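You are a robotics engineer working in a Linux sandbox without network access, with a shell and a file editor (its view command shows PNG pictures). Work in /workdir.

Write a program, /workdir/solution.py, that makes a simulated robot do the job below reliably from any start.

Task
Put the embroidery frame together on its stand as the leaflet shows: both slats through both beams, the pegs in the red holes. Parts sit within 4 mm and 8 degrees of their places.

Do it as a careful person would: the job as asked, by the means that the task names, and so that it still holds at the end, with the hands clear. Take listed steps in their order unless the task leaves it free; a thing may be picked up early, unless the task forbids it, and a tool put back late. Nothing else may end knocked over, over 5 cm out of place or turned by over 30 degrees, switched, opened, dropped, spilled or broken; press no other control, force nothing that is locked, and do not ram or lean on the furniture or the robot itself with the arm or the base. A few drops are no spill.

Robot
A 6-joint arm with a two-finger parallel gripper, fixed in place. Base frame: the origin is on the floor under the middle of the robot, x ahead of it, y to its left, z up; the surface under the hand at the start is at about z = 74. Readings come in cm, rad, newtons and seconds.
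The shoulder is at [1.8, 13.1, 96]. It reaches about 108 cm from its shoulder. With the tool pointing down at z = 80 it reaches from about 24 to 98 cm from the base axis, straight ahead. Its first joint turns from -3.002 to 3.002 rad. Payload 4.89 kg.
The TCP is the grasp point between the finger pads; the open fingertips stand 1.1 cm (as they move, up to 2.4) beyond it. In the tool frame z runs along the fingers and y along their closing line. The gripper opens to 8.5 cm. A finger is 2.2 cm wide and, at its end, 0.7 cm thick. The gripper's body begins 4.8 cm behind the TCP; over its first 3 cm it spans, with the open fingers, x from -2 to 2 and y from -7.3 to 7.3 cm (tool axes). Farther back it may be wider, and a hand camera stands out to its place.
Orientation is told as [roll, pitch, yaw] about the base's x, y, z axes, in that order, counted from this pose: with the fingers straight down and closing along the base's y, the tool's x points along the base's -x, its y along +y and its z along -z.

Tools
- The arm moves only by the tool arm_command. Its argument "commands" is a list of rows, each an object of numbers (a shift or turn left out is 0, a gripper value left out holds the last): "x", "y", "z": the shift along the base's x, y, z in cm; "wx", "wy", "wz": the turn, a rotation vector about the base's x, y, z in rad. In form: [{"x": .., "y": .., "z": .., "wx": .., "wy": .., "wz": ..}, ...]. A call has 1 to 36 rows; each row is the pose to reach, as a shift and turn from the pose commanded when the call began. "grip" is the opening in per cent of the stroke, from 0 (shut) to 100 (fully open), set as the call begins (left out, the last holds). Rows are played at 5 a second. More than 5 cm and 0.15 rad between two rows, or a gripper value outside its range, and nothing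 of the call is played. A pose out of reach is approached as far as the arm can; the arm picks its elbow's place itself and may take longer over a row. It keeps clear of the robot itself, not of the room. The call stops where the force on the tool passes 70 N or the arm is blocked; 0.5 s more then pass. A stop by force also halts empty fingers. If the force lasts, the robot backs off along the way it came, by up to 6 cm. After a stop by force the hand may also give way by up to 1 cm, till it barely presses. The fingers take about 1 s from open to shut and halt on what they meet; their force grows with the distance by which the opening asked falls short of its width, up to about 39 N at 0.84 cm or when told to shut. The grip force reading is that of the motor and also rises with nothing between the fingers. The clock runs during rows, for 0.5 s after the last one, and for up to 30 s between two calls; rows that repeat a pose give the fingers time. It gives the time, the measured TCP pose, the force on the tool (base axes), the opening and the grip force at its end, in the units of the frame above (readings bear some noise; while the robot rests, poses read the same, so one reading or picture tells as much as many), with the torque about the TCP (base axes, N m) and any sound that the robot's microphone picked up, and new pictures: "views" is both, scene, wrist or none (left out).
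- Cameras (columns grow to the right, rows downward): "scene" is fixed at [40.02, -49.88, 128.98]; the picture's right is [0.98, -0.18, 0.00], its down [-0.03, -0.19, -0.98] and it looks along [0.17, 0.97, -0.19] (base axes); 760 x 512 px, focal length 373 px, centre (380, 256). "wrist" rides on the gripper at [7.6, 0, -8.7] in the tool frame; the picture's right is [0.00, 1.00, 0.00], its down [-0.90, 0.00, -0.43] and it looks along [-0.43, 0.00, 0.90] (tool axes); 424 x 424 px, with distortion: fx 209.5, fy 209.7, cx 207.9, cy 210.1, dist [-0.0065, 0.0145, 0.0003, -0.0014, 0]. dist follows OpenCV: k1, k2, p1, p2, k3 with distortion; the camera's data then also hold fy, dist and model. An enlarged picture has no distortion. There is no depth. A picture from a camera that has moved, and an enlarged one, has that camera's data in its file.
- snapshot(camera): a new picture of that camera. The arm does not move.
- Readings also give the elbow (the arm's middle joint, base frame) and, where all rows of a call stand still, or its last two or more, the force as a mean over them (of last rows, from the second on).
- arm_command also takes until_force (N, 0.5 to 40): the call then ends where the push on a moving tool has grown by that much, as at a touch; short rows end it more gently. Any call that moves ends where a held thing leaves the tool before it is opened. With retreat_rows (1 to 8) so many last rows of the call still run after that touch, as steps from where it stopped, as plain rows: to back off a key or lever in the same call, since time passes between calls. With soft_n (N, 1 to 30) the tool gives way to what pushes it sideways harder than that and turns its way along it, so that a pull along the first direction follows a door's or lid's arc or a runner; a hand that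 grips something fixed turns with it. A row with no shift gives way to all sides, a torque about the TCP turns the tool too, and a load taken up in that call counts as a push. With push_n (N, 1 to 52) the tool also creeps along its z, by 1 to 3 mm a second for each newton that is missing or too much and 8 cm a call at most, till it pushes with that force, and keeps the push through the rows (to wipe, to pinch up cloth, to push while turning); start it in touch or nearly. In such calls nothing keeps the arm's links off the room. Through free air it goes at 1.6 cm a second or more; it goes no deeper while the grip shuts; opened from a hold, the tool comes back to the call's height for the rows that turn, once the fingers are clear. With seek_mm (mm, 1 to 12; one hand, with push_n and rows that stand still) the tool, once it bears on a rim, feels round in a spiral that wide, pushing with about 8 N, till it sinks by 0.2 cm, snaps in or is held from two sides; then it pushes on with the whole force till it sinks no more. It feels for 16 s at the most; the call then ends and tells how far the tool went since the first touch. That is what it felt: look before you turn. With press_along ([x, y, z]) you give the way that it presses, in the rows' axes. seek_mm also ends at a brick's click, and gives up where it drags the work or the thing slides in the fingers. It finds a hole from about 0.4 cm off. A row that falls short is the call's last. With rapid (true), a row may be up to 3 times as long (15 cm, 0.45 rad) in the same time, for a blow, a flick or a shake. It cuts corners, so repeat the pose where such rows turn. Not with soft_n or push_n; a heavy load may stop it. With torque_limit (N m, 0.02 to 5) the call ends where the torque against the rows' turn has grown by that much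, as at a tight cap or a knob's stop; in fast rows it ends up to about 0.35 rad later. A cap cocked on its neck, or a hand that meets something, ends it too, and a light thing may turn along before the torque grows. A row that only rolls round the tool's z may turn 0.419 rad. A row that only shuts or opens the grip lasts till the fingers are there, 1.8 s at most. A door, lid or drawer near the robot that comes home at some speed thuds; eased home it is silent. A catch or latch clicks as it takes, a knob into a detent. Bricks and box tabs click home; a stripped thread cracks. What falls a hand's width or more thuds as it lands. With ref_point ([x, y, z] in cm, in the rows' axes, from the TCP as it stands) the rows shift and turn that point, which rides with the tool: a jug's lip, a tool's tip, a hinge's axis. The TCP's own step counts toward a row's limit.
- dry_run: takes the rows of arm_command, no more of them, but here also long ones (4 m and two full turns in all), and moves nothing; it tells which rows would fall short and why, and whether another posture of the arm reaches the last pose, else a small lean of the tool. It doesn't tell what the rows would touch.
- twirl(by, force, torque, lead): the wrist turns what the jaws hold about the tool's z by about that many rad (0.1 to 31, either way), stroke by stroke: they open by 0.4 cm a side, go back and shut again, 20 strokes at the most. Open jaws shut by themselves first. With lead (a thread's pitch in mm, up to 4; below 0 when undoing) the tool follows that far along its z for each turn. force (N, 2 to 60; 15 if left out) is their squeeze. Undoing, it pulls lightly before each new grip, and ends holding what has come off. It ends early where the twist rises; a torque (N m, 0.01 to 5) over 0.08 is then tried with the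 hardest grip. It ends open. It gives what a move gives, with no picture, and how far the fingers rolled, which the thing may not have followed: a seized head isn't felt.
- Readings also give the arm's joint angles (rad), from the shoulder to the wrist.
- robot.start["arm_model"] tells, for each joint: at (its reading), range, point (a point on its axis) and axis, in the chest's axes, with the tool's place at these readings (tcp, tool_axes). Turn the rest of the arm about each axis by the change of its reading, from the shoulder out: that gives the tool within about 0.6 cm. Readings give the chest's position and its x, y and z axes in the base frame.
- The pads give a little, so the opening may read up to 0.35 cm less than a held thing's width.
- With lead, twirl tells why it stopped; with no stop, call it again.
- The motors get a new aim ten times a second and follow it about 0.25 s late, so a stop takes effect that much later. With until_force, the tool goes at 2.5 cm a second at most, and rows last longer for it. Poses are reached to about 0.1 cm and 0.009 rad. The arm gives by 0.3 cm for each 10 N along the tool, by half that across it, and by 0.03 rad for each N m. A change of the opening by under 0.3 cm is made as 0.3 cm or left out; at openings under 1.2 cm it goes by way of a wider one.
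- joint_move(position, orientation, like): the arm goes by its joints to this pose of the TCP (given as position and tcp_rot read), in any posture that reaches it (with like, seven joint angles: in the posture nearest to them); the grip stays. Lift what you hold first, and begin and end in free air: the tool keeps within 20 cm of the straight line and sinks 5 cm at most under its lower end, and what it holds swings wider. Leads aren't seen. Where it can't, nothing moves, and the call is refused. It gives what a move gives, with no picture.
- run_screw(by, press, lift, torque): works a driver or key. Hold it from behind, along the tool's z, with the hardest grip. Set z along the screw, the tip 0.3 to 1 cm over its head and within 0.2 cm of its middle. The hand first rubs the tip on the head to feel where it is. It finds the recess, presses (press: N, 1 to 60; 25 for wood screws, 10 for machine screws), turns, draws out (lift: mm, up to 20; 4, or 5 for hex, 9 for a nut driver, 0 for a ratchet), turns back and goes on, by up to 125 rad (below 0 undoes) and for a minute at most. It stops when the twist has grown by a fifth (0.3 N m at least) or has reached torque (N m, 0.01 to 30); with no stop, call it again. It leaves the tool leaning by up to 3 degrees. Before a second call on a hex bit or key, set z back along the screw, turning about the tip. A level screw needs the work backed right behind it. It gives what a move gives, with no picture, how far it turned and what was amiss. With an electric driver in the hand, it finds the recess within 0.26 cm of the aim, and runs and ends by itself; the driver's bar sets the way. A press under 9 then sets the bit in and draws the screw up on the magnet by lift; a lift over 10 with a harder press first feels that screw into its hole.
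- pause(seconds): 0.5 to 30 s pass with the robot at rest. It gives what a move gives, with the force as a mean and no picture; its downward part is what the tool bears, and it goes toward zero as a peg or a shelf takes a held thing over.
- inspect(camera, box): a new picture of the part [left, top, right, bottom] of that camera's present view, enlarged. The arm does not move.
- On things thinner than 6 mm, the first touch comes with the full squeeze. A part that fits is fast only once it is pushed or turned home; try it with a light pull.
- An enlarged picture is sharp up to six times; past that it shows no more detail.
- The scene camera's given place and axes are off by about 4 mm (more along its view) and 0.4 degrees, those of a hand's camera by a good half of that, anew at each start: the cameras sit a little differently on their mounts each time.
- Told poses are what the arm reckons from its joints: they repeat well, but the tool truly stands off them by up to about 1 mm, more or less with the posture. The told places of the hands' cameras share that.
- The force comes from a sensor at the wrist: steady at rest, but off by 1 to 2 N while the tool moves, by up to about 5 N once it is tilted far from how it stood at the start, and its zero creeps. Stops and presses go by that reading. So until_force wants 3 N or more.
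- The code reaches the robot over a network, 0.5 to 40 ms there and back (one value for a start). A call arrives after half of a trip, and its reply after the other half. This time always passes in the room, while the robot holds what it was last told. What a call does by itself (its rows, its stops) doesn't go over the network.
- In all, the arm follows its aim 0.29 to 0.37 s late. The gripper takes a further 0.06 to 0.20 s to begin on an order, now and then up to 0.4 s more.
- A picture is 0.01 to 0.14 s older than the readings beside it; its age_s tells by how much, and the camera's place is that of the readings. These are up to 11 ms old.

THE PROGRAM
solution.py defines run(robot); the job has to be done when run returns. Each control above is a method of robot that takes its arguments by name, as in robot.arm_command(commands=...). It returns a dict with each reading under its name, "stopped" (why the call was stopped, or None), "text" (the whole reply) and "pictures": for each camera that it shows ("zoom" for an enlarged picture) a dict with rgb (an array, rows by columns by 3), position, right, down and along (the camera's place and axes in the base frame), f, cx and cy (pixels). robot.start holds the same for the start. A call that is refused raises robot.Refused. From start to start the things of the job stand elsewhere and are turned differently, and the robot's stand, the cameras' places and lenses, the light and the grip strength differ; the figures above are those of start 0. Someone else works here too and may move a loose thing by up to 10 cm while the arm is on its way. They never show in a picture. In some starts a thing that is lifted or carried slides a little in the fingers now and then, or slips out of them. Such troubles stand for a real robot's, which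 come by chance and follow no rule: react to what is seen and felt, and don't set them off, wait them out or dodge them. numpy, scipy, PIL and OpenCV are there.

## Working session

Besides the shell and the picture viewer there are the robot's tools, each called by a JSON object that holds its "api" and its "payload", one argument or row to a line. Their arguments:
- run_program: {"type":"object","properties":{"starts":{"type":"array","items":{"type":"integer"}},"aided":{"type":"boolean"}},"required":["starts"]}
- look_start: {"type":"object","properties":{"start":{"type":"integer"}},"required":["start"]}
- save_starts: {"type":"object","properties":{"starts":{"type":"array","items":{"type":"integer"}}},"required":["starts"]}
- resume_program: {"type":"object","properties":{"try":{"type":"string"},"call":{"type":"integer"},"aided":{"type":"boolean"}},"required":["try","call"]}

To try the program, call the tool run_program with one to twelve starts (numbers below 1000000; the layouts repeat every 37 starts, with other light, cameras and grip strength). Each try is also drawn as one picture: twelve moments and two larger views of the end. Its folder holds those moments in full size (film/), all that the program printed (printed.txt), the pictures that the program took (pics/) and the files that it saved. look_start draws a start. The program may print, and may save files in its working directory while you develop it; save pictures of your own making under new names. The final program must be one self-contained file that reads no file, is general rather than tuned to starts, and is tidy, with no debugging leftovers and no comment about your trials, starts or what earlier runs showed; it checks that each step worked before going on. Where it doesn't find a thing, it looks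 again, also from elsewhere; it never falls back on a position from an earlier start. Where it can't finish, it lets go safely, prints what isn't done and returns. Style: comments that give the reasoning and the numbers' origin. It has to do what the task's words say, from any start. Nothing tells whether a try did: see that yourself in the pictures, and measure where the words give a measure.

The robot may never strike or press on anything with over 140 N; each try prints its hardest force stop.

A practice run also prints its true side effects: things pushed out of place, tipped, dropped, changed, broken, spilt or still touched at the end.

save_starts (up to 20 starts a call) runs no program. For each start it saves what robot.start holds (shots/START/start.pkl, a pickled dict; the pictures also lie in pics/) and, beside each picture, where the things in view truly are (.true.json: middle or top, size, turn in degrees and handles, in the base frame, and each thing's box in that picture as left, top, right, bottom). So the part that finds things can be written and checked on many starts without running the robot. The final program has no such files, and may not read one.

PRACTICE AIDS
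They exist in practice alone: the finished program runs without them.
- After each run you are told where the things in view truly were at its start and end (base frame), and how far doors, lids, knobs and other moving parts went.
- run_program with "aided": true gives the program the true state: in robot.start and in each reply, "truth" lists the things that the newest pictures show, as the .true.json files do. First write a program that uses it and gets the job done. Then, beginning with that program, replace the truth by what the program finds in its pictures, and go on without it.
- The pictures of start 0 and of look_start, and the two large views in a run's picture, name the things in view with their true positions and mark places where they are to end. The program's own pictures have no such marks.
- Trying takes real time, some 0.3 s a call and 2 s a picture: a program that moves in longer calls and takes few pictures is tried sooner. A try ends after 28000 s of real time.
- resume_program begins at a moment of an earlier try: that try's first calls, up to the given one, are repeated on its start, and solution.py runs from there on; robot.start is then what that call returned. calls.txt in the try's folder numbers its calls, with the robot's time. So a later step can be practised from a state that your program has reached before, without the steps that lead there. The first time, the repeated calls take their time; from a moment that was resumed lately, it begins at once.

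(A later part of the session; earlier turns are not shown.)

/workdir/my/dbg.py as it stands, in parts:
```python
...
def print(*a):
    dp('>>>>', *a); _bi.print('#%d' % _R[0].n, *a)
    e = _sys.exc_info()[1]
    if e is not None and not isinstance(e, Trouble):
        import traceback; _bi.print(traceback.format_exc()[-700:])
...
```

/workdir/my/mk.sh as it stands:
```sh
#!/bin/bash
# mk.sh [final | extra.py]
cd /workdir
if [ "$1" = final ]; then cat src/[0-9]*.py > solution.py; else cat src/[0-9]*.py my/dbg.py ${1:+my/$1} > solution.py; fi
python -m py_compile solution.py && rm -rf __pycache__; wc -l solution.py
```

```bash
cd /workdir && my/mk.sh && cat my/dbg.py | head -80
```

```text
2219 solution.py


# ---- development only ----
import pickle as _pk, time as _tm
_LOG = []
def desc(T): return '%s y%.2f t%s' % (np.round(T[:3, 3], 2), np.degrees(bearing(T[:3, 0])), np.round(np.degrees(np.arcsin(np.clip(T[2, :2],-1,1))), 2))
def d6(T): return '%s %s' % (np.round(T[:3, 3], 2), np.round(np.degrees(rotvec(T)), 2))
np.set_printoptions(suppress=True)
import sys as _sys, builtins as _bi
_F = open('dbg.txt', 'w', buffering=1)
def dp(*a): _bi.print(*a, file=_F)
def print(*a):
    dp('>>>>', *a); _bi.print('#%d' % _R[0].n, *a)
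    e = _sys.exc_info()[1]
    if e is not None and not isinstance(e, Trouble):
        import traceback; _bi.print(traceback.format_exc()[-700:])
_R = []
def _where(k=2):
    f = _sys._getframe(k); n = []
    while f and len(n) < 4:
        if f.f_code.co_name not in ('follow', 'feel', 'set_gap', '_take', '_pic', '_gfollow', '_gclose', '<listcomp>', '<genexpr>'): n.append(f.f_code.co_name)
        f = f.f_back
    return '<'.join(n[:3])
class _Robot:
    def __init__(s, r): s.r = r; s.start = r.start; s.Refused = r.Refused; s.n = 0; s.last = r.start; _R[:] = [s]
    def __getattr__(s, name):
        def call(**kw):
            s.n += 1; rep = getattr(s.r, name)(**kw)
            if name == 'inspect':
                s.pic = (s.n, rep['pictures']['zoom'], rep.get('truth'))
            elif 'position' in rep:
                s.last = rep
                extra = [l for l in rep['text'].split('\n') if ':' in l and l.split(':')[0] not in ('clock','position','tcp_rot','contact_force','torque','finger_gap','finger_force','joint angles','elbow','joints allow a turn about the tool\'s z of','chest position','chest axes') or ':' not in l]
                dp(' #%d t%.0f %s r%d %s gap %.2f F%s %s' % (s.n, rep['clock'], _where(), len(kw.get('commands', [])), rep['position'], rep['finger_gap'], rep['contact_force'], ' '.join(extra).replace('the force on the tool changed by as much as was asked; the commanded pose now lies on the row\'s line, as far along as the tool got','TOUCH')[:200]))
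            return rep
        return call
_picture = Arm.picture
def _pic(self, things, target=None, radius=None):
    v = _picture(self, things, target, radius); n, p, truth = self.robot.pic
    v.rec = dict(n=n, where=_where(), picture={k: p[k] for k in ('rgb', 'f', 'cx', 'cy')}, truth=truth, carrier=self.pose, gap=self.gap, seat=self.lens.seat, balance=self.lens.balance,
                 things=[(t.shape.name, t.pose.copy()) for t in things], fits=[])
    _LOG.append(v.rec); dp(' #%d picture %s' % (n, v.rec['where'])); return v
Arm.picture = _pic
_fit = fit
def fit(things, views, slack, *a, **k):
    before = [t.pose for t in things]; q = _fit(things, views, slack, *a, **k)
    for t, b in zip(things, before):
        views[-1].rec['fits'].append((t.shape.name, b, t.pose.copy(), q, _where()))
        if _where().split('<')[0] not in ('best_of','weed'): dp('    fit %s %s q%.2f %s moved %s' % (_where().split('<')[0], t.shape.name, q, desc(t.pose), d6(inverse(b) @ t.pose)))
    return q
_Jtake = Job.take
def _take(self, part, plan):
    t = plan.hold.tool
    dp('== take %s at %s cost %.1f along %.1f fingers %s gap %.1f goal %s' % (part.shape.name, desc(plan.frame), plan.cost, plan.hold.along, np.round(t[:3, 2], 2), plan.gap, desc(plan.goal)))
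    _Jtake(self, part, plan); dp('   in hand off', d6(t @ self.arm.in_hand))
Job.take = _take
_Jg = Job.gauge
def gauge(self):
    v = _Jg(self); return v
_note = Bench.note_parts
def _np(self, view, *a):
    f = _note(self, view, *a)
    for t in f: view.rec['fits'].append((t.shape.name, t.pose, t.pose.copy(), t.share, 'found'))
    dp('    found', '; '.join('%s %s q%.2f' % (t.shape.name, desc(t.pose), t.share) for t in f), '| loose', ''.join(t.shape.name[0] for t in self.loose)); return f
Bench.note_parts = _np
_cal = Job.calibrate
def calibrate(self):
    _cal(self); dp('== seat', np.round((inverse(CAMERA) @ self.arm.lens.seat)[:3, 3], 2), np.round(rotvec(inverse(CAMERA) @ self.arm.lens.seat), 4))
Job.calibrate = calibrate
MAX_TROUBLES = 6
_run = run
def run(robot):
    try: _run(_Robot(robot))
    finally: _pk.dump(_LOG, open('log.pkl', 'wb'))
```

{"api": "run_program", "payload": {
  "starts": [112,113,114,115,116,117,118,119,120,121,122,123]
}}

```text
start 112: the program ran to its end; ended at 661 s after 258 calls; force stops 0; side effects: none; picture: runs/036_start112/film.png
truly, at the start (base frame, cm): frame stand middle [47.1, 42.8, 76.6], turned -44.0 degrees; frame beam middle [45.9, 69.9, 75.6], turned -69.0 degrees; frame beam middle [12.6, 61.0, 75.6], turned 52.0 degrees; frame slat middle [69.1, 22.5, 76.3], turned -69.0 degrees; frame slat middle [76.6, 25.3, 76.3], turned -69.0 degrees; frame peg middle [41.0, 81.6, 74.7], turned 9.0 degrees; frame peg middle [25.0, 76.1, 74.7], turned -68.0 degrees; frame peg middle [24.1, 48.2, 74.7], turned -121.0 degrees; frame peg middle [33.1, 58.8, 74.7], turned 157.0 degrees
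truly, at the end (base frame, cm): frame stand middle [47.1, 42.8, 76.6], turned -44.0 degrees; frame beam middle [41.0, 48.7, 79.6], turned 136.0 degrees; frame beam middle [53.3, 37.0, 79.6], turned -44.0 degrees; frame slat middle [41.5, 37.1, 79.5], turned 137.0 degrees; frame slat middle [52.7, 48.6, 79.5], turned -43.0 degrees; frame peg middle [37.1, 41.3, 80.6], turned -148.0 degrees; frame peg middle [48.2, 52.8, 80.6], turned -134.0 degrees; frame peg middle [57.3, 44.3, 80.6], turned -10.0 degrees; frame peg middle [46.1, 32.8, 80.6], turned 46.0 degrees; frame leaflet middle [82.7, 59.9, 87.3], turned -54.0 degrees; slat rest middle [72.8, 23.9, 74.9], turned -69.0 degrees
#33 Looking again, for the fingers met something above the beam.
#258 The frame is put together.

start 113: the program ran to its end; ended at 635 s after 257 calls; force stops 0; side effects: none; picture: runs/036_start113/film.png
truly, at the start (base frame, cm): frame stand middle [58.0, 59.1, 76.6], turned -39.0 degrees; frame beam middle [44.6, 69.5, 75.6], turned -45.0 degrees; frame beam middle [37.6, 69.3, 75.6], turned -46.0 degrees; frame slat middle [75.6, 26.2, 76.3], turned -29.0 degrees; frame slat middle [79.4, 33.2, 76.3], turned -29.0 degrees; frame peg middle [25.5, 66.6, 74.7], turned 100.0 degrees; frame peg middle [29.4, 92.5, 74.7], turned -174.0 degrees; frame peg middle [23.4, 85.5, 74.7], turned 20.0 degrees; frame peg middle [32.8, 72.5, 74.7], turned 41.0 degrees; slat rest middle [77.5, 29.7, 74.9], turned -29.0 degrees
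truly, at the end (base frame, cm): frame stand middle [58.0, 59.1, 76.6], turned -39.0 degrees; frame beam middle [51.4, 64.5, 79.6], turned -39.0 degrees; frame beam middle [64.7, 53.9, 79.6], turned 141.0 degrees; frame slat middle [52.9, 53.1, 79.5], turned 141.0 degrees; frame slat middle [63.1, 65.5, 79.5], turned -39.0 degrees; frame peg middle [57.8, 49.2, 80.6], turned 51.0 degrees; frame peg middle [58.2, 69.3, 80.6], turned -162.0 degrees; frame peg middle [67.9, 61.6, 80.6], turned 54.0 degrees; frame peg middle [48.1, 56.9, 80.6], turned -157.0 degrees; frame leaflet middle [89.3, 72.6, 87.3], turned -36.0 degrees; slat rest middle [77.5, 29.7, 74.9], turned -29.0 degrees
#208 Looking again, for the peg slipped out of the fingers.
#257 The frame is put together.

start 114: the program ran to its end; ended at 743 s after 311 calls; force stops 0; side effects: none; picture: runs/036_start114/film.png
truly, at the start (base frame, cm): frame stand middle [57.5, 33.1, 76.6], turned -46.0 degrees; frame beam middle [38.8, 48.4, 75.6], turned -47.0 degrees; frame beam middle [36.7, 56.6, 75.6], turned -38.0 degrees; frame slat middle [70.3, 5.5, 76.3], turned -59.0 degrees; frame slat middle [77.1, 9.7, 76.3], turned -59.0 degrees; frame peg middle [66.8, 66.0, 74.7], turned 144.0 degrees; frame peg middle [56.3, 59.4, 74.7], turned -122.0 degrees; frame peg middle [25.5, 66.2, 74.7], turned 124.0 degrees; frame peg middle [43.3, 43.1, 74.7], turned -50.0 degrees; slat rest middle [73.7, 7.6, 74.9], turned -59.0 degrees
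truly, at the end (base frame, cm): frame stand middle [57.5, 33.1, 76.6], turned -46.0 degrees; frame beam middle [63.4, 27.1, 79.6], turned 134.0 degrees; frame beam middle [51.6, 39.1, 79.6], turned 134.0 degrees; frame slat middle [51.7, 27.5, 79.5], turned -46.0 degrees; frame slat middle [63.2, 38.8, 79.5], turned 134.0 degrees; frame peg middle [67.5, 34.3, 80.6], turned 51.0 degrees; frame peg middle [58.9, 43.2, 80.6], turned -57.0 degrees; frame peg middle [47.4, 31.9, 80.6], turned -135.0 degrees; frame peg middle [56.0, 23.1, 80.6], turned 47.0 degrees; slat rest middle [73.7, 7.6, 74.9], turned -59.0 degrees; frame leaflet middle [93.0, 54.0, 87.3], turned -40.0 degrees
#153 Looking again, for the peg slipped out of the fingers.
#199 Looking again, for the peg slipped out of the fingers.
#311 The frame is put together.

start 115: the program ran to its end; ended at 642 s after 259 calls; force stops 0; side effects: none; picture: runs/036_start115/film.png
truly, at the start (base frame, cm): frame stand middle [59.1, 44.9, 76.6], turned 143.0 degrees; frame beam middle [48.7, 78.1, 75.6], turned 46.0 degrees; frame beam middle [38.8, 64.7, 75.6], turned -46.0 degrees; frame slat middle [82.7, 20.6, 76.3], turned -52.0 degrees; frame slat middle [88.9, 25.5, 76.3], turned -52.0 degrees; frame peg middle [23.5, 75.2, 74.7], turned 123.0 degrees; frame peg middle [18.2, 62.4, 74.7], turned 140.0 degrees; frame peg middle [42.4, 55.3, 74.7], turned 4.0 degrees; frame peg middle [37.2, 69.2, 74.7], turned -34.0 degrees; peg block middle [31.5, 69.7, 75.0], turned -45.0 degrees
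truly, at the end (base frame, cm): frame stand middle [59.1, 44.9, 76.6], turned 144.0 degrees; frame beam middle [52.4, 49.9, 79.6], turned -36.0 degrees; frame beam middle [66.0, 39.8, 79.6], turned 144.0 degrees; frame slat middle [63.8, 51.4, 79.5], turned -36.0 degrees; frame slat middle [54.3, 38.5, 79.5], turned -36.0 degrees; frame peg middle [58.9, 55.1, 80.6], turned -143.0 degrees; frame peg middle [59.3, 34.8, 80.6], turned 73.0 degrees; frame peg middle [49.4, 42.2, 80.6], turned -118.0 degrees; frame peg middle [68.8, 47.7, 80.6], turned 94.0 degrees; frame leaflet middle [76.5, 74.4, 87.3], turned -38.0 degrees; slat rest middle [85.8, 23.0, 74.9], turned -52.0 degrees
#259 The frame is put together.

start 116: the program ran to its end; ended at 601 s after 240 calls; force stops 0; side effects: none; picture: runs/036_start116/film.png
truly, at the start (base frame, cm): frame stand middle [58.2, 55.0, 76.6], turned -41.0 degrees; frame beam middle [43.2, 66.5, 75.6], turned -46.0 degrees; frame beam middle [40.4, 71.3, 75.6], turned -43.0 degrees; frame slat middle [77.0, 21.9, 76.3], turned -42.0 degrees; frame slat middle [82.3, 27.8, 76.3], turned -42.0 degrees; frame peg middle [47.8, 90.0, 74.7], turned -55.0 degrees; frame peg middle [21.7, 79.3, 74.7], turned 136.0 degrees; frame peg middle [57.0, 77.1, 74.7], turned -70.0 degrees; frame peg middle [35.5, 76.2, 74.7], turned 17.0 degrees; slat rest middle [79.6, 24.8, 74.9], turned -42.0 degrees
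truly, at the end (base frame, cm): frame stand middle [58.2, 55.0, 76.6], turned -41.0 degrees; frame beam middle [51.8, 60.5, 79.6], turned 139.0 degrees; frame beam middle [64.6, 49.4, 79.6], turned 138.0 degrees; frame slat middle [52.9, 49.0, 79.5], turned 139.0 degrees; frame slat middle [63.5, 61.0, 79.5], turned -41.0 degrees; frame peg middle [48.2, 53.0, 80.6], turned -130.0 degrees; frame peg middle [68.2, 57.0, 80.6], turned -128.0 degrees; frame peg middle [58.9, 65.1, 80.6], turned -125.0 degrees; frame peg middle [57.6, 45.0, 80.6], turned 35.0 degrees; frame leaflet middle [89.8, 78.3, 87.3], turned -39.0 degrees; slat rest middle [79.6, 24.8, 74.9], turned -42.0 degrees
#52 Looking again, for the beam is not where it was.
#240 The frame is put together.

start 117: the program ran to its end; ended at 647 s after 266 calls; force stops 0; side effects: none; picture: runs/036_start117/film.png
truly, at the start (base frame, cm): frame stand middle [51.2, 35.0, 76.6], turned -45.0 degrees; frame beam middle [40.0, 52.8, 75.6], turned -45.0 degrees; frame beam middle [40.0, 66.2, 75.6], turned -44.0 degrees; frame slat middle [69.6, 9.7, 76.3], turned -56.0 degrees; frame slat middle [76.3, 14.1, 76.3], turned -56.0 degrees; frame peg middle [57.9, 58.2, 74.7], turned 170.0 degrees; frame peg middle [23.9, 76.4, 74.7], turned 51.0 degrees; frame peg middle [14.3, 56.0, 74.7], turned 53.0 degrees; frame peg middle [43.6, 49.3, 74.7], turned -78.0 degrees; peg block middle [28.0, 66.2, 75.0], turned -45.0 degrees
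truly, at the end (base frame, cm): frame stand middle [51.2, 35.0, 76.6], turned -45.0 degrees; frame beam middle [45.2, 41.0, 79.6], turned -45.0 degrees; frame beam middle [57.3, 29.0, 79.6], turned 135.0 degrees; frame slat middle [56.9, 40.7, 79.5], turned 135.0 degrees; frame slat middle [45.6, 29.3, 79.5], turned 135.0 degrees; frame peg middle [52.5, 45.0, 80.6], turned 138.0 degrees; frame peg middle [41.2, 33.7, 80.6], turned -135.0 degrees; frame peg middle [50.0, 24.9, 80.6], turned 46.0 degrees; frame peg middle [61.2, 36.4, 80.6], turned -4.0 degrees; frame leaflet middle [80.5, 57.4, 87.3], turned -42.0 degrees; slat rest middle [72.9, 11.9, 74.9], turned -56.0 degrees
#210 Looking again, for the peg is not where it was.
#266 The frame is put together.

start 118: the program ran to its end; ended at 683 s after 288 calls; force stops 0; side effects: none; picture: runs/036_start118/film.png
truly, at the start (base frame, cm): frame stand middle [67.6, 51.9, 76.6], turned -42.0 degrees; frame beam middle [50.6, 63.4, 75.6], turned -45.0 degrees; frame beam middle [54.0, 78.0, 75.6], turned -41.0 degrees; frame slat middle [91.2, 34.3, 76.3], turned -70.0 degrees; frame slat middle [98.7, 37.1, 76.3], turned -70.0 degrees; frame peg middle [37.4, 61.7, 74.7], turned -127.0 degrees; frame peg middle [26.3, 68.5, 74.7], turned -122.0 degrees; frame peg middle [62.4, 72.9, 74.7], turned -172.0 degrees; frame peg middle [50.5, 56.7, 74.7], turned 149.0 degrees
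truly, at the end (base frame, cm): frame stand middle [67.6, 52.0, 76.6], turned -41.0 degrees; frame beam middle [74.1, 46.4, 79.6], turned 138.0 degrees; frame beam middle [61.3, 57.6, 79.6], turned -42.0 degrees; frame slat middle [62.3, 46.0, 79.5], turned -42.0 degrees; frame slat middle [72.9, 58.1, 79.5], turned -41.0 degrees; frame peg middle [66.9, 41.9, 80.6], turned 50.0 degrees; frame peg middle [68.3, 62.1, 80.6], turned -147.0 degrees; frame peg middle [77.6, 54.0, 80.6], turned 101.0 degrees; frame peg middle [57.7, 50.1, 80.6], turned -176.0 degrees; slat rest middle [95.0, 35.7, 74.9], turned -70.0 degrees; frame leaflet middle [90.4, 73.3, 87.3], turned -46.0 degrees
#30 Looking again, for the beam is not where it was.
#288 The frame is put together.

start 119: the program ran to its end; ended at 863 s after 348 calls; force stops 0; side effects: none; picture: runs/036_start119/film.png
truly, at the start (base frame, cm): frame stand middle [48.4, 41.2, 76.6], turned -44.0 degrees; frame beam middle [31.2, 55.1, 75.6], turned 138.0 degrees; frame beam middle [30.5, 62.3, 75.6], turned -45.0 degrees; frame slat middle [60.1, 11.5, 76.3], turned -45.0 degrees; frame slat middle [65.8, 17.1, 76.3], turned -45.0 degrees; frame peg middle [27.4, 65.9, 74.7], turned -19.0 degrees; frame peg middle [26.5, 79.6, 74.7], turned 161.0 degrees; frame peg middle [9.1, 60.6, 74.7], turned -99.0 degrees; frame peg middle [21.6, 60.1, 74.7], turned -16.0 degrees; peg block middle [24.5, 69.7, 75.0], turned -45.0 degrees
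truly, at the end (base frame, cm): frame stand middle [48.4, 41.2, 76.6], turned -44.0 degrees; frame beam middle [54.6, 35.3, 79.6], turned -44.0 degrees; frame beam middle [42.2, 47.1, 79.6], turned -44.0 degrees; frame slat middle [54.0, 47.0, 79.5], turned 137.0 degrees; frame slat middle [42.8, 35.4, 79.5], turned 136.0 degrees; frame peg middle [58.6, 42.7, 80.6], turned 125.0 degrees; frame peg middle [38.3, 39.7, 80.6], turned -121.0 degrees; frame peg middle [47.2, 31.2, 80.6], turned 22.0 degrees; frame peg middle [49.4, 51.2, 80.6], turned -160.0 degrees; frame leaflet middle [79.6, 59.5, 87.3], turned -28.0 degrees; slat rest middle [62.9, 14.3, 74.9], turned -45.0 degrees
#34 Looking again, for the beam slipped out of the fingers.
#105 Looking again, for the slat slipped out of the fingers.
#208 Looking again, for the peg slipped out of the fingers.
#348 The frame is put together.

start 120: the program ran to its end; ended at 596 s after 238 calls; force stops 0; side effects: none; picture: runs/036_start120/film.png
truly, at the start (base frame, cm): frame stand middle [57.2, 51.4, 76.6], turned 148.0 degrees; frame beam middle [37.8, 60.4, 75.6], turned -51.0 degrees; frame beam middle [37.5, 69.4, 75.6], turned -45.0 degrees; frame slat middle [70.4, 20.7, 76.3], turned -66.0 degrees; frame slat middle [77.7, 23.9, 76.3], turned -66.0 degrees; frame peg middle [40.7, 80.4, 74.7], turned -13.0 degrees; frame peg middle [39.4, 88.6, 74.7], turned -9.0 degrees; frame peg middle [52.9, 78.3, 74.7], turned 85.0 degrees; frame peg middle [27.2, 57.0, 74.7], turned -149.0 degrees; peg block middle [31.5, 76.8, 75.0], turned -45.0 degrees
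truly, at the end (base frame, cm): frame stand middle [57.2, 51.4, 76.6], turned 147.0 degrees; frame beam middle [64.4, 46.9, 79.6], turned 147.0 degrees; frame beam middle [50.1, 56.1, 79.6], turned 147.0 degrees; frame slat middle [52.9, 44.8, 79.5], turned -33.0 degrees; frame slat middle [61.6, 58.3, 79.5], turned -33.0 degrees; frame peg middle [56.4, 61.6, 80.6], turned -145.0 degrees; frame peg middle [47.7, 48.1, 80.6], turned -107.0 degrees; frame peg middle [66.8, 54.8, 80.6], turned 31.0 degrees; frame peg middle [58.1, 41.4, 80.6], turned 61.0 degrees; frame leaflet middle [70.9, 82.2, 87.3], turned -45.0 degrees; slat rest middle [74.1, 22.3, 74.9], turned -66.0 degrees
#238 The frame is put together.

start 121: the program ran to its end; ended at 708 s after 297 calls; force stops 0; side effects: none; picture: runs/036_start121/film.png
truly, at the start (base frame, cm): frame stand middle [62.4, 43.0, 76.6], turned -58.0 degrees; frame beam middle [47.1, 52.8, 75.6], turned -45.0 degrees; frame beam middle [43.4, 64.8, 75.6], turned 135.0 degrees; frame slat middle [85.7, 19.8, 76.3], turned -55.0 degrees; frame slat middle [92.3, 24.3, 76.3], turned -55.0 degrees; frame peg middle [22.0, 66.7, 74.7], turned 46.0 degrees; frame peg middle [29.7, 74.7, 74.7], turned 159.0 degrees; frame peg middle [32.7, 42.2, 74.7], turned -159.0 degrees; frame peg middle [47.3, 60.4, 74.7], turned 167.0 degrees; peg block middle [35.1, 66.2, 75.0], turned -45.0 degrees
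truly, at the end (base frame, cm): frame stand middle [62.3, 43.0, 76.6], turned -58.0 degrees; frame beam middle [57.8, 50.3, 79.6], turned -58.0 degrees; frame beam middle [66.9, 35.9, 79.6], turned 122.0 degrees; frame slat middle [55.6, 38.8, 79.5], turned 122.0 degrees; frame slat middle [69.1, 47.4, 79.5], turned 122.0 degrees; frame peg middle [58.9, 33.6, 80.6], turned 32.0 degrees; frame peg middle [65.7, 52.6, 80.6], turned -22.0 degrees; frame peg middle [52.3, 44.0, 80.6], turned -149.0 degrees; frame peg middle [72.3, 42.1, 80.6], turned 33.0 degrees; frame leaflet middle [89.7, 64.4, 87.3], turned -49.0 degrees; slat rest middle [89.0, 22.1, 74.9], turned -55.0 degrees
#220 Looking again, for the peg slipped out of the fingers.
#245 Looking again, for the peg slipped out of the fingers.
#297 The frame is put together.

start 122: the program ran to its end; ended at 621 s after 246 calls; force stops 0; side effects: none; picture: runs/036_start122/film.png
truly, at the start (base frame, cm): frame stand middle [48.2, 42.9, 76.6], turned -38.0 degrees; frame beam middle [36.5, 55.6, 75.6], turned -41.0 degrees; frame beam middle [28.6, 59.0, 75.6], turned 132.0 degrees; frame slat middle [64.1, 10.0, 76.3], turned -53.0 degrees; frame slat middle [70.4, 14.9, 76.3], turned -53.0 degrees; frame peg middle [15.8, 59.0, 74.7], turned -7.0 degrees; frame peg middle [20.3, 80.5, 74.7], turned 16.0 degrees; frame peg middle [8.7, 64.2, 74.7], turned -40.0 degrees; frame peg middle [42.4, 69.7, 74.7], turned 101.0 degrees; slat rest middle [67.2, 12.4, 74.9], turned -53.0 degrees
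truly, at the end (base frame, cm): frame stand middle [48.2, 42.9, 76.6], turned -38.0 degrees; frame beam middle [41.4, 48.0, 79.6], turned -38.0 degrees; frame beam middle [54.8, 37.7, 79.6], turned 142.0 degrees; frame slat middle [43.2, 36.5, 79.5], turned 143.0 degrees; frame slat middle [53.1, 49.2, 79.5], turned -37.0 degrees; frame peg middle [48.2, 52.9, 80.6], turned -73.0 degrees; frame peg middle [38.3, 40.3, 80.6], turned -114.0 degrees; frame peg middle [48.1, 32.8, 80.6], turned 54.0 degrees; frame peg middle [58.0, 45.4, 80.6], turned 86.0 degrees; frame leaflet middle [76.8, 66.5, 87.3], turned -32.0 degrees; slat rest middle [67.2, 12.4, 74.9], turned -53.0 degrees
#246 The frame is put together.

start 123: the program ran to its end; ended at 693 s after 296 calls; force stops 0; side effects: none; picture: runs/036_start123/film.png
truly, at the start (base frame, cm): frame stand middle [64.3, 50.3, 76.6], turned -44.0 degrees; frame beam middle [54.6, 68.6, 75.6], turned -48.0 degrees; frame beam middle [31.0, 84.7, 75.6], turned -45.0 degrees; frame slat middle [82.7, 17.7, 76.3], turned -33.0 degrees; frame slat middle [87.1, 24.5, 76.3], turned -33.0 degrees; frame peg middle [49.4, 56.3, 74.7], turned -56.0 degrees; frame peg middle [42.5, 66.5, 74.7], turned -136.0 degrees; frame peg middle [56.0, 80.9, 74.7], turned 121.0 degrees; frame peg middle [40.7, 54.1, 74.7], turned -30.0 degrees
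truly, at the end (base frame, cm): frame stand middle [64.3, 50.3, 76.6], turned -44.0 degrees; frame beam middle [58.2, 56.2, 79.6], turned -44.0 degrees; frame beam middle [70.5, 44.4, 79.6], turned -44.0 degrees; frame slat middle [58.7, 44.5, 79.5], turned 136.0 degrees; frame slat middle [69.8, 56.1, 79.5], turned -44.0 degrees; frame peg middle [65.4, 60.3, 80.6], turned -169.0 degrees; frame peg middle [54.3, 48.8, 80.6], turned -115.0 degrees; frame peg middle [74.2, 51.8, 80.6], turned -80.0 degrees; frame peg middle [63.2, 40.2, 80.6], turned 45.0 degrees; frame leaflet middle [94.7, 72.5, 87.3], turned -37.0 degrees; slat rest middle [84.9, 21.1, 74.9], turned -33.0 degrees
#30 Looking again, for the fingers met something above the beam.
#225 Looking again, for the peg slipped out of the fingers.
#296 The frame is put together.
```

```bash
cd /workdir && ls runs/036_start112 && ls my && cat my/d.sh && for r in runs/036_*; do echo -n "$r: "; grep -c "gauge<enter_slot" $r/dbg.txt | tr '\n' ' '; grep -c "picture measure<gauge<enter_slot" $r/dbg.txt; done
```

```text
calls.txt
dbg.txt
film
film.png
log.pkl
pics
printed.txt
solution.py
base.py
c006.npy
cal1.py
cal2.py
col.py
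d.sh
dbg.py
dev.py
dims.py
e1.py
e2.py
e27_plate.txt
e3.py
e4.py
e5.py
e6.py
ed.py
gremlin.py
l1.png
l2.png
lay.py
leaf.py
lg.py
meas.py
mk.sh
mont.py
ortho.py
pegs.py
prof.py
s.png
s1.png
scenes0.png
scenes12.png
scenes18.png
scenes6.png
sheet.py
slips.py
src_019
src_023
src_025
src_028
t1.py
t10.py
t11.py
t12.py
t13.py
t14.py
t14b.py
t15.py
t16.py
t17.py
t17b.py
t18.py
t19.py
t2.py
t20.py
t21.py
t22.py
t23.py
t24.py
t25.py
t26.py
t27.py
t27b.py
t3.py
t4.py
t5.py
t6.py
t7.py
t8.py
t9.py
v.py
x0.py
x1.py
#!/bin/bash
# d.sh RUN from to : condensed debug log
f=$(ls -d /workdir/runs/$1*|head -1)/dbg.txt
awk -v a=$2 -v b=$3 '/^ #[0-9]+ /{n=substr($1,2)+0} n>=a&&n<=b' $f | grep -v "${4:-found\|picture\|find_fix\|survey}" | sed 's/<carry_on.*<run//; s/<carry_on//; s/<fill//; s/ gap / g/; s/mean force.*//; s/  */ /g; s/\[ /[/g; s/-0\.\([] ]\)/0\1/g; s/ 0\.\([] ]\)/ 0\1/g; s/stopped in //' | cut -c1-${5:-190}
runs/036_start112: 4 4
runs/036_start113: 4 4
runs/036_start114: 4 4
runs/036_start115: 4 4
runs/036_start116: 4 4
runs/036_start117: 4 4
runs/036_start118: 4 4
runs/036_start119: 4 4
runs/036_start120: 4 4
runs/036_start121: 4 4
runs/036_start122: 4 4
runs/036_start123: 4 4
```

View /workdir/runs/036_start119/film.png

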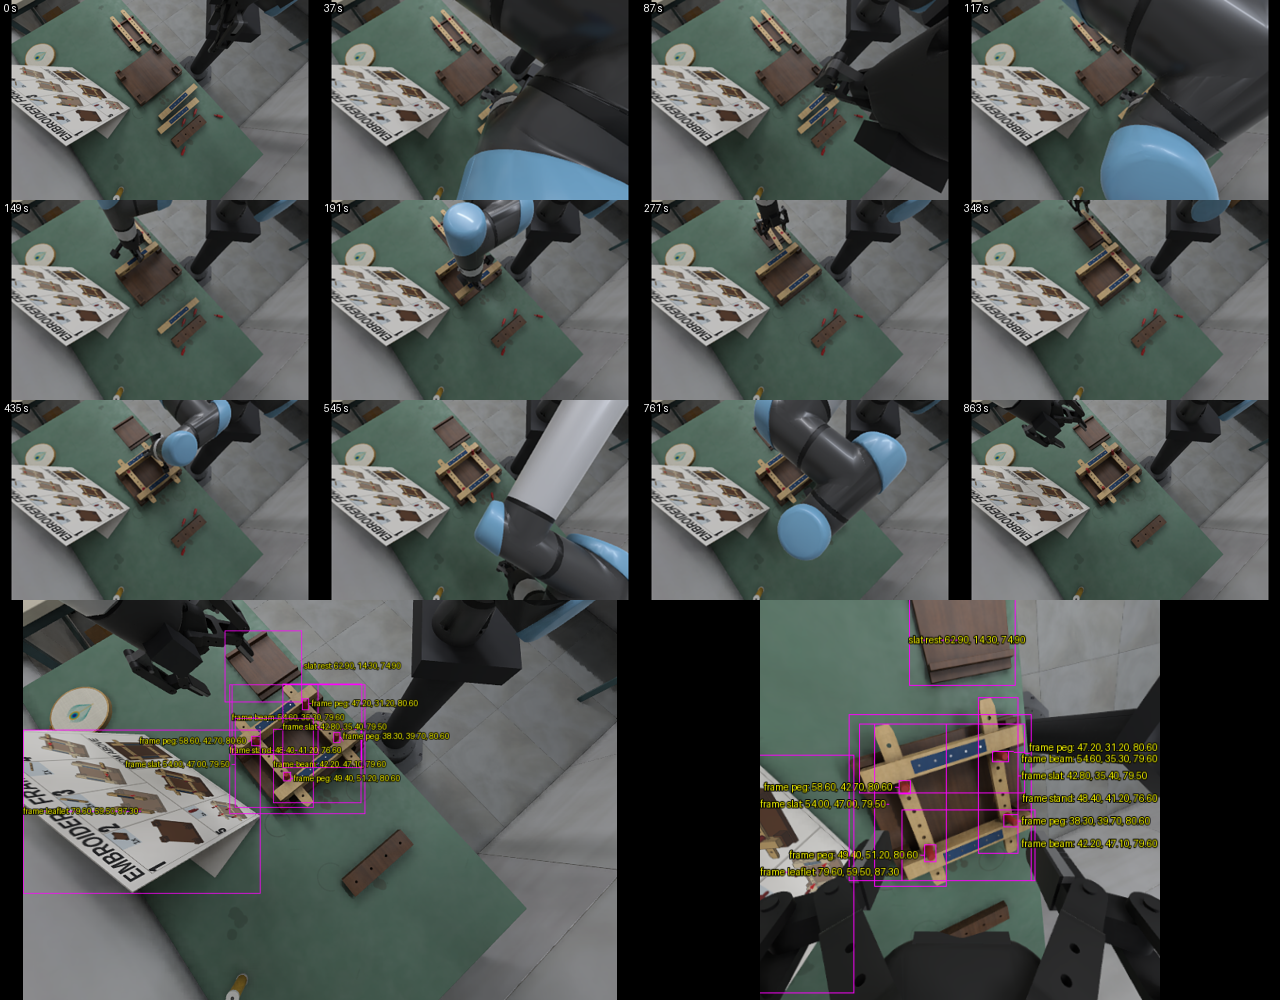

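```bash
cd /workdir && cat > my/t28.py <<'E'
import glob,re
for f in sorted(glob.glob('runs/0[2-3]*_start*/dbg.txt')):
    seq=[];n=0
    L=open(f).read().split('\n')
    out=[]
    pend=0
    for i,l in enumerate(L):
        if 'picture measure<gauge<enter_slot' in l:
            pend+=1
            # next move line
            for m in L[i+1:]:
                if m.startswith('>>>>'): out.append('%dX'%pend); pend=0; break
                if m.startswith(' #') and 'picture' not in m:
                    w=m.split()[2]
                    if not w.startswith('enter_slot'): out.append(str(pend)); pend=0
                    break
    if any(o!='1' for o in out): print(f.split('/')[1],out)
E
python my/t28.py; cat src/40_arm.py
```

```text
020_start11 ['2', '1', '1', '1']
020_start15 ['2', '1', '2', '1']
020_start7 ['1', '1', '2', '1']
021_start19 ['2', '1', '2', '1']
021_start21 ['1', '1', '2', '1']
021_start26 ['1', '1', '2', '1']
021_start30 ['2', '1', '1', '1']
021_start32 ['1', '1', '2', '1']
021_start33 ['1', '1', '2', '1']
022_start2 ['2', '3', '1', '1']
022_start39 ['1', '1', '2', '1']
022_start40 ['2', '1', '1', '1']
022_start41 ['2', '1', '1', '1']
022_start42 ['2', '1', '1', '1']
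022_start45 ['1', '1', '2', '1']
022_start95 ['2', '1', '1', '1']
023_start46 ['1', '1', '2', '1']
023_start49 ['2', '1', '1', '1']
023_start51 ['1', '1', '1', '8', '1']
023_start55 ['1', '9', '1']
023_start56 ['1', '1', '2', '2X']
023_start57 ['1', '7X', '1', '1', '1', '1']
025_start72 ['1', '1', '2', '1']
025_start79 ['1', '1', '1', '3']
025_start81 ['1', '2', '1', '1']
026_start85 ['1', '3', '1', '1']
026_start87 ['1', '1', '2', '1']
026_start91 ['1', '1', '1', '4']
028_start108 ['5', '7', '1', '1', '1', '1']
028_start109 ['1', '3', '1', '5']
028_start110 ['1', '1', '4', '5']
028_start111 ['2', '1', '1', '1']
# ----------------------------------------------------------------------------
# The arm
# ----------------------------------------------------------------------------

# Sizes and joint ranges are those that robot.start["arm_model"] tells.
SHOULDER = np.array([6.0, 0.0, 96.0])   # on the first joint's axis
ARM_LENGTH = 42.5 + 39.2
ARM_FOLDED = 14.0
SIDE_OFFSET = 13.4
WRIST_LINK = 10.0
HAND_LENGTH = 24.2
ROLL_RANGE = 2.98                       # of the last joint's 3.054
DOWN = np.diag([-1.0, 1.0, -1.0])       # the tool's axes at roll = pitch = yaw = 0

MAX_ROWS = 36
ROW_TURN = 0.12                         # a row may turn by 0.15 rad and shift by 5 cm
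# Paces in cm a row. A stop comes a good row late, and the arm takes 7 N for each
# mm of that, so where a touch is expected it creeps.
BRISK, GUARDED, CREEP = 4.0, 0.5, 0.12
TOUCH = 4.0                             # N; clear of the sensor's 1 to 2 N of drift


class Trouble(Exception):
    """A step did not go as expected. The job looks again and goes on from what it sees."""


class Posture:
    """How the arm stands for a pose of the tool."""

    def __init__(self, tool):
        fingers = tool[:3, 2]
        wrist = tool[:3, 3] - HAND_LENGTH * fingers
        radius = max(np.hypot(*(wrist - SHOULDER)[:2]), SIDE_OFFSET)
        side = heading(bearing(wrist - SHOULDER) - np.arcsin(SIDE_OFFSET / radius) + np.pi / 2)
        link = unit(np.cross(fingers, side))
        knee = wrist - WRIST_LINK * link
        forearm = knee - SIDE_OFFSET * side
        stretch = np.linalg.norm(forearm - SHOULDER)
        self.roll = np.arctan2(np.cross(tool[:3, 0], link) @ fingers, -link @ tool[:3, 0])
        self.spare = min(ARM_LENGTH - stretch, stretch - 2 * ARM_FOLDED, 50 * (ROLL_RANGE - abs(self.roll)))
        joints = [wrist, (wrist + knee) / 2, knee, (knee + forearm) / 2, forearm]
        self.balls = np.c_[joints, np.full(len(joints), 6.0)]


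def round_base(tool):
    """A pose as radius, bearing, height, lean (two numbers) and spin about the fingers.

    Even steps of these swing the arm round its base, and never past the last joint's stop.
    """
    out = tool[:3, 3] - SHOULDER
    rotation = rot(-bearing(out) * UP) @ tool[:3, :3]
    lean = turn_between(-UP, rotation[:, 2])
    roll = Posture(tool).roll
    spin = wrapped(bearing((lean.T @ rotation @ DOWN)[:, 0]) + roll) - roll
    return np.r_[np.hypot(*out[:2]), bearing(out), tool[2, 3], rotvec(lean)[:2], spin]


def from_base(radius, angle, height, lean_x, lean_y, spin):
    position = SHOULDER + radius * heading(angle) + (height - SHOULDER[2]) * UP
    return pose(position, rot(angle * UP) @ rot((lean_x, lean_y, 0)) @ rot(spin * UP) @ DOWN)


def swing(a, b):
    """Poses a row apart, between two given by round_base."""
    change = np.abs(b - a)
    length = np.linalg.norm([change[0], change[1] * max(a[0], b[0]), change[2]])
    turn = np.hypot(*change[3:5]) + change[1] + change[5]
    count = int(np.ceil(max(length / BRISK, turn / ROW_TURN)))
    return [from_base(*(a + (b - a) * (k + 1) / count)) for k in range(count)]


def straight(a, b, pace):
    turn = rotvec(b[:3, :3] @ a[:3, :3].T)
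    count = max(1, int(np.ceil(max(distance(a, b) / pace, np.linalg.norm(turn) * 15 / pace))))
    return [pose(a[:3, 3] + s * (b[:3, 3] - a[:3, 3]), rot(s * turn) @ a[:3, :3])
            for s in np.arange(1, count + 1) / count]


class Arm:
    """Moves the tool, keeps track of what it holds, and takes pictures."""

    def __init__(self, robot):
        self.robot, self.lens = robot, Lens(CAMERA)
        self.held = self.in_hand = self.dropped = None
        self.opening = FULL_GAP     # how wide the fingers were last opened
        self.note(robot.start)
        self.aim = self.pose        # the pose last commanded, which rows count from

    def note(self, reply):
        rotation = Rotation.from_euler("xyz", reply["tcp_rot"]).as_matrix() @ DOWN
        self.pose, self.gap = pose(reply["position"], rotation), reply["finger_gap"]
        if self.held:
            self.held.pose = self.pose @ self.in_hand

    def follow(self, poses, gap=None, **options):
        """Go through these poses; False if a touch or anything else ended it early."""
        poses = poses + (poses[-1:] or [self.aim])      # the tool lags by a row or two
        if gap is not None:
            options["grip"] = float(np.clip(100 * gap / 8.5, 0, 100))
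            self.opening = gap or self.opening
        for first in range(0, len(poses), MAX_ROWS):
            batch, gap_before = poses[first:first + MAX_ROWS], self.gap
            moves = [np.r_[p[:3, 3] - self.aim[:3, 3], rotvec(p[:3, :3] @ self.aim[:3, :3].T)] for p in batch]
            rows = [dict(zip(("x", "y", "z", "wx", "wy", "wz"), move.tolist())) for move in moves]
            reply = self.robot.arm_command(commands=rows, **options)
            self.note(reply)
            self.aim = batch[-1]
            cut_short = reply["stopped"] or distance(self.pose, self.aim) > 0.6
            if cut_short:
                kept_turn = angle_between(self.pose, self.aim) < 0.012
                self.aim = pose(self.pose[:3, 3], (self.aim if kept_turn else self.pose)[:3, :3])
            if self.held and self.gap < gap_before - 0.5:
                self.dropped, self.held = self.held, None
                raise Trouble(f"the {self.dropped.shape.name} slipped out of the fingers")
            if cut_short:
                return False
        return True

    def feel(self, goal, pace=GUARDED, force=TOUCH, gap=None):
        """A straight move that ends at a touch; True if nothing was met."""
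        if gap is None and distance(self.aim, goal) < 0.02 and angle_between(self.aim, goal) < 0.001:
            return True
        # At speed the sensor now and then tells of a touch in free air; a true one comes again.
        return any(self.follow(straight(self.aim, goal, pace), gap, until_force=force)
                   for _ in range(1 + (pace >= GUARDED)))

    def set_gap(self, gap):
        self.follow([self.aim], gap)

    def picture(self, things, target=None, radius=None):
        """The hand camera's view without distortion: all of it, or a ball enlarged."""
        size = 424      # pixels; the focal length is about half of that
        centre, half = np.full(2, size / 2), size / 2
        if target is not None:
            x, y, depth = apply(inverse(self.pose @ self.lens.seat), target)
            half = np.clip(size / 2 * radius / depth, size / 12 + 1, size / 2)
            centre = np.clip(centre + size / 2 * np.array([x, y]) / depth, half, size - half)
        box = np.r_[centre - half, centre + half].round().astype(int).tolist()
        picture = self.robot.inspect(camera="wrist", box=box)["pictures"]["zoom"]
        self.lens.weigh(picture["rgb"])
        return View(picture, self.lens, self.pose, self.gap, things)
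```

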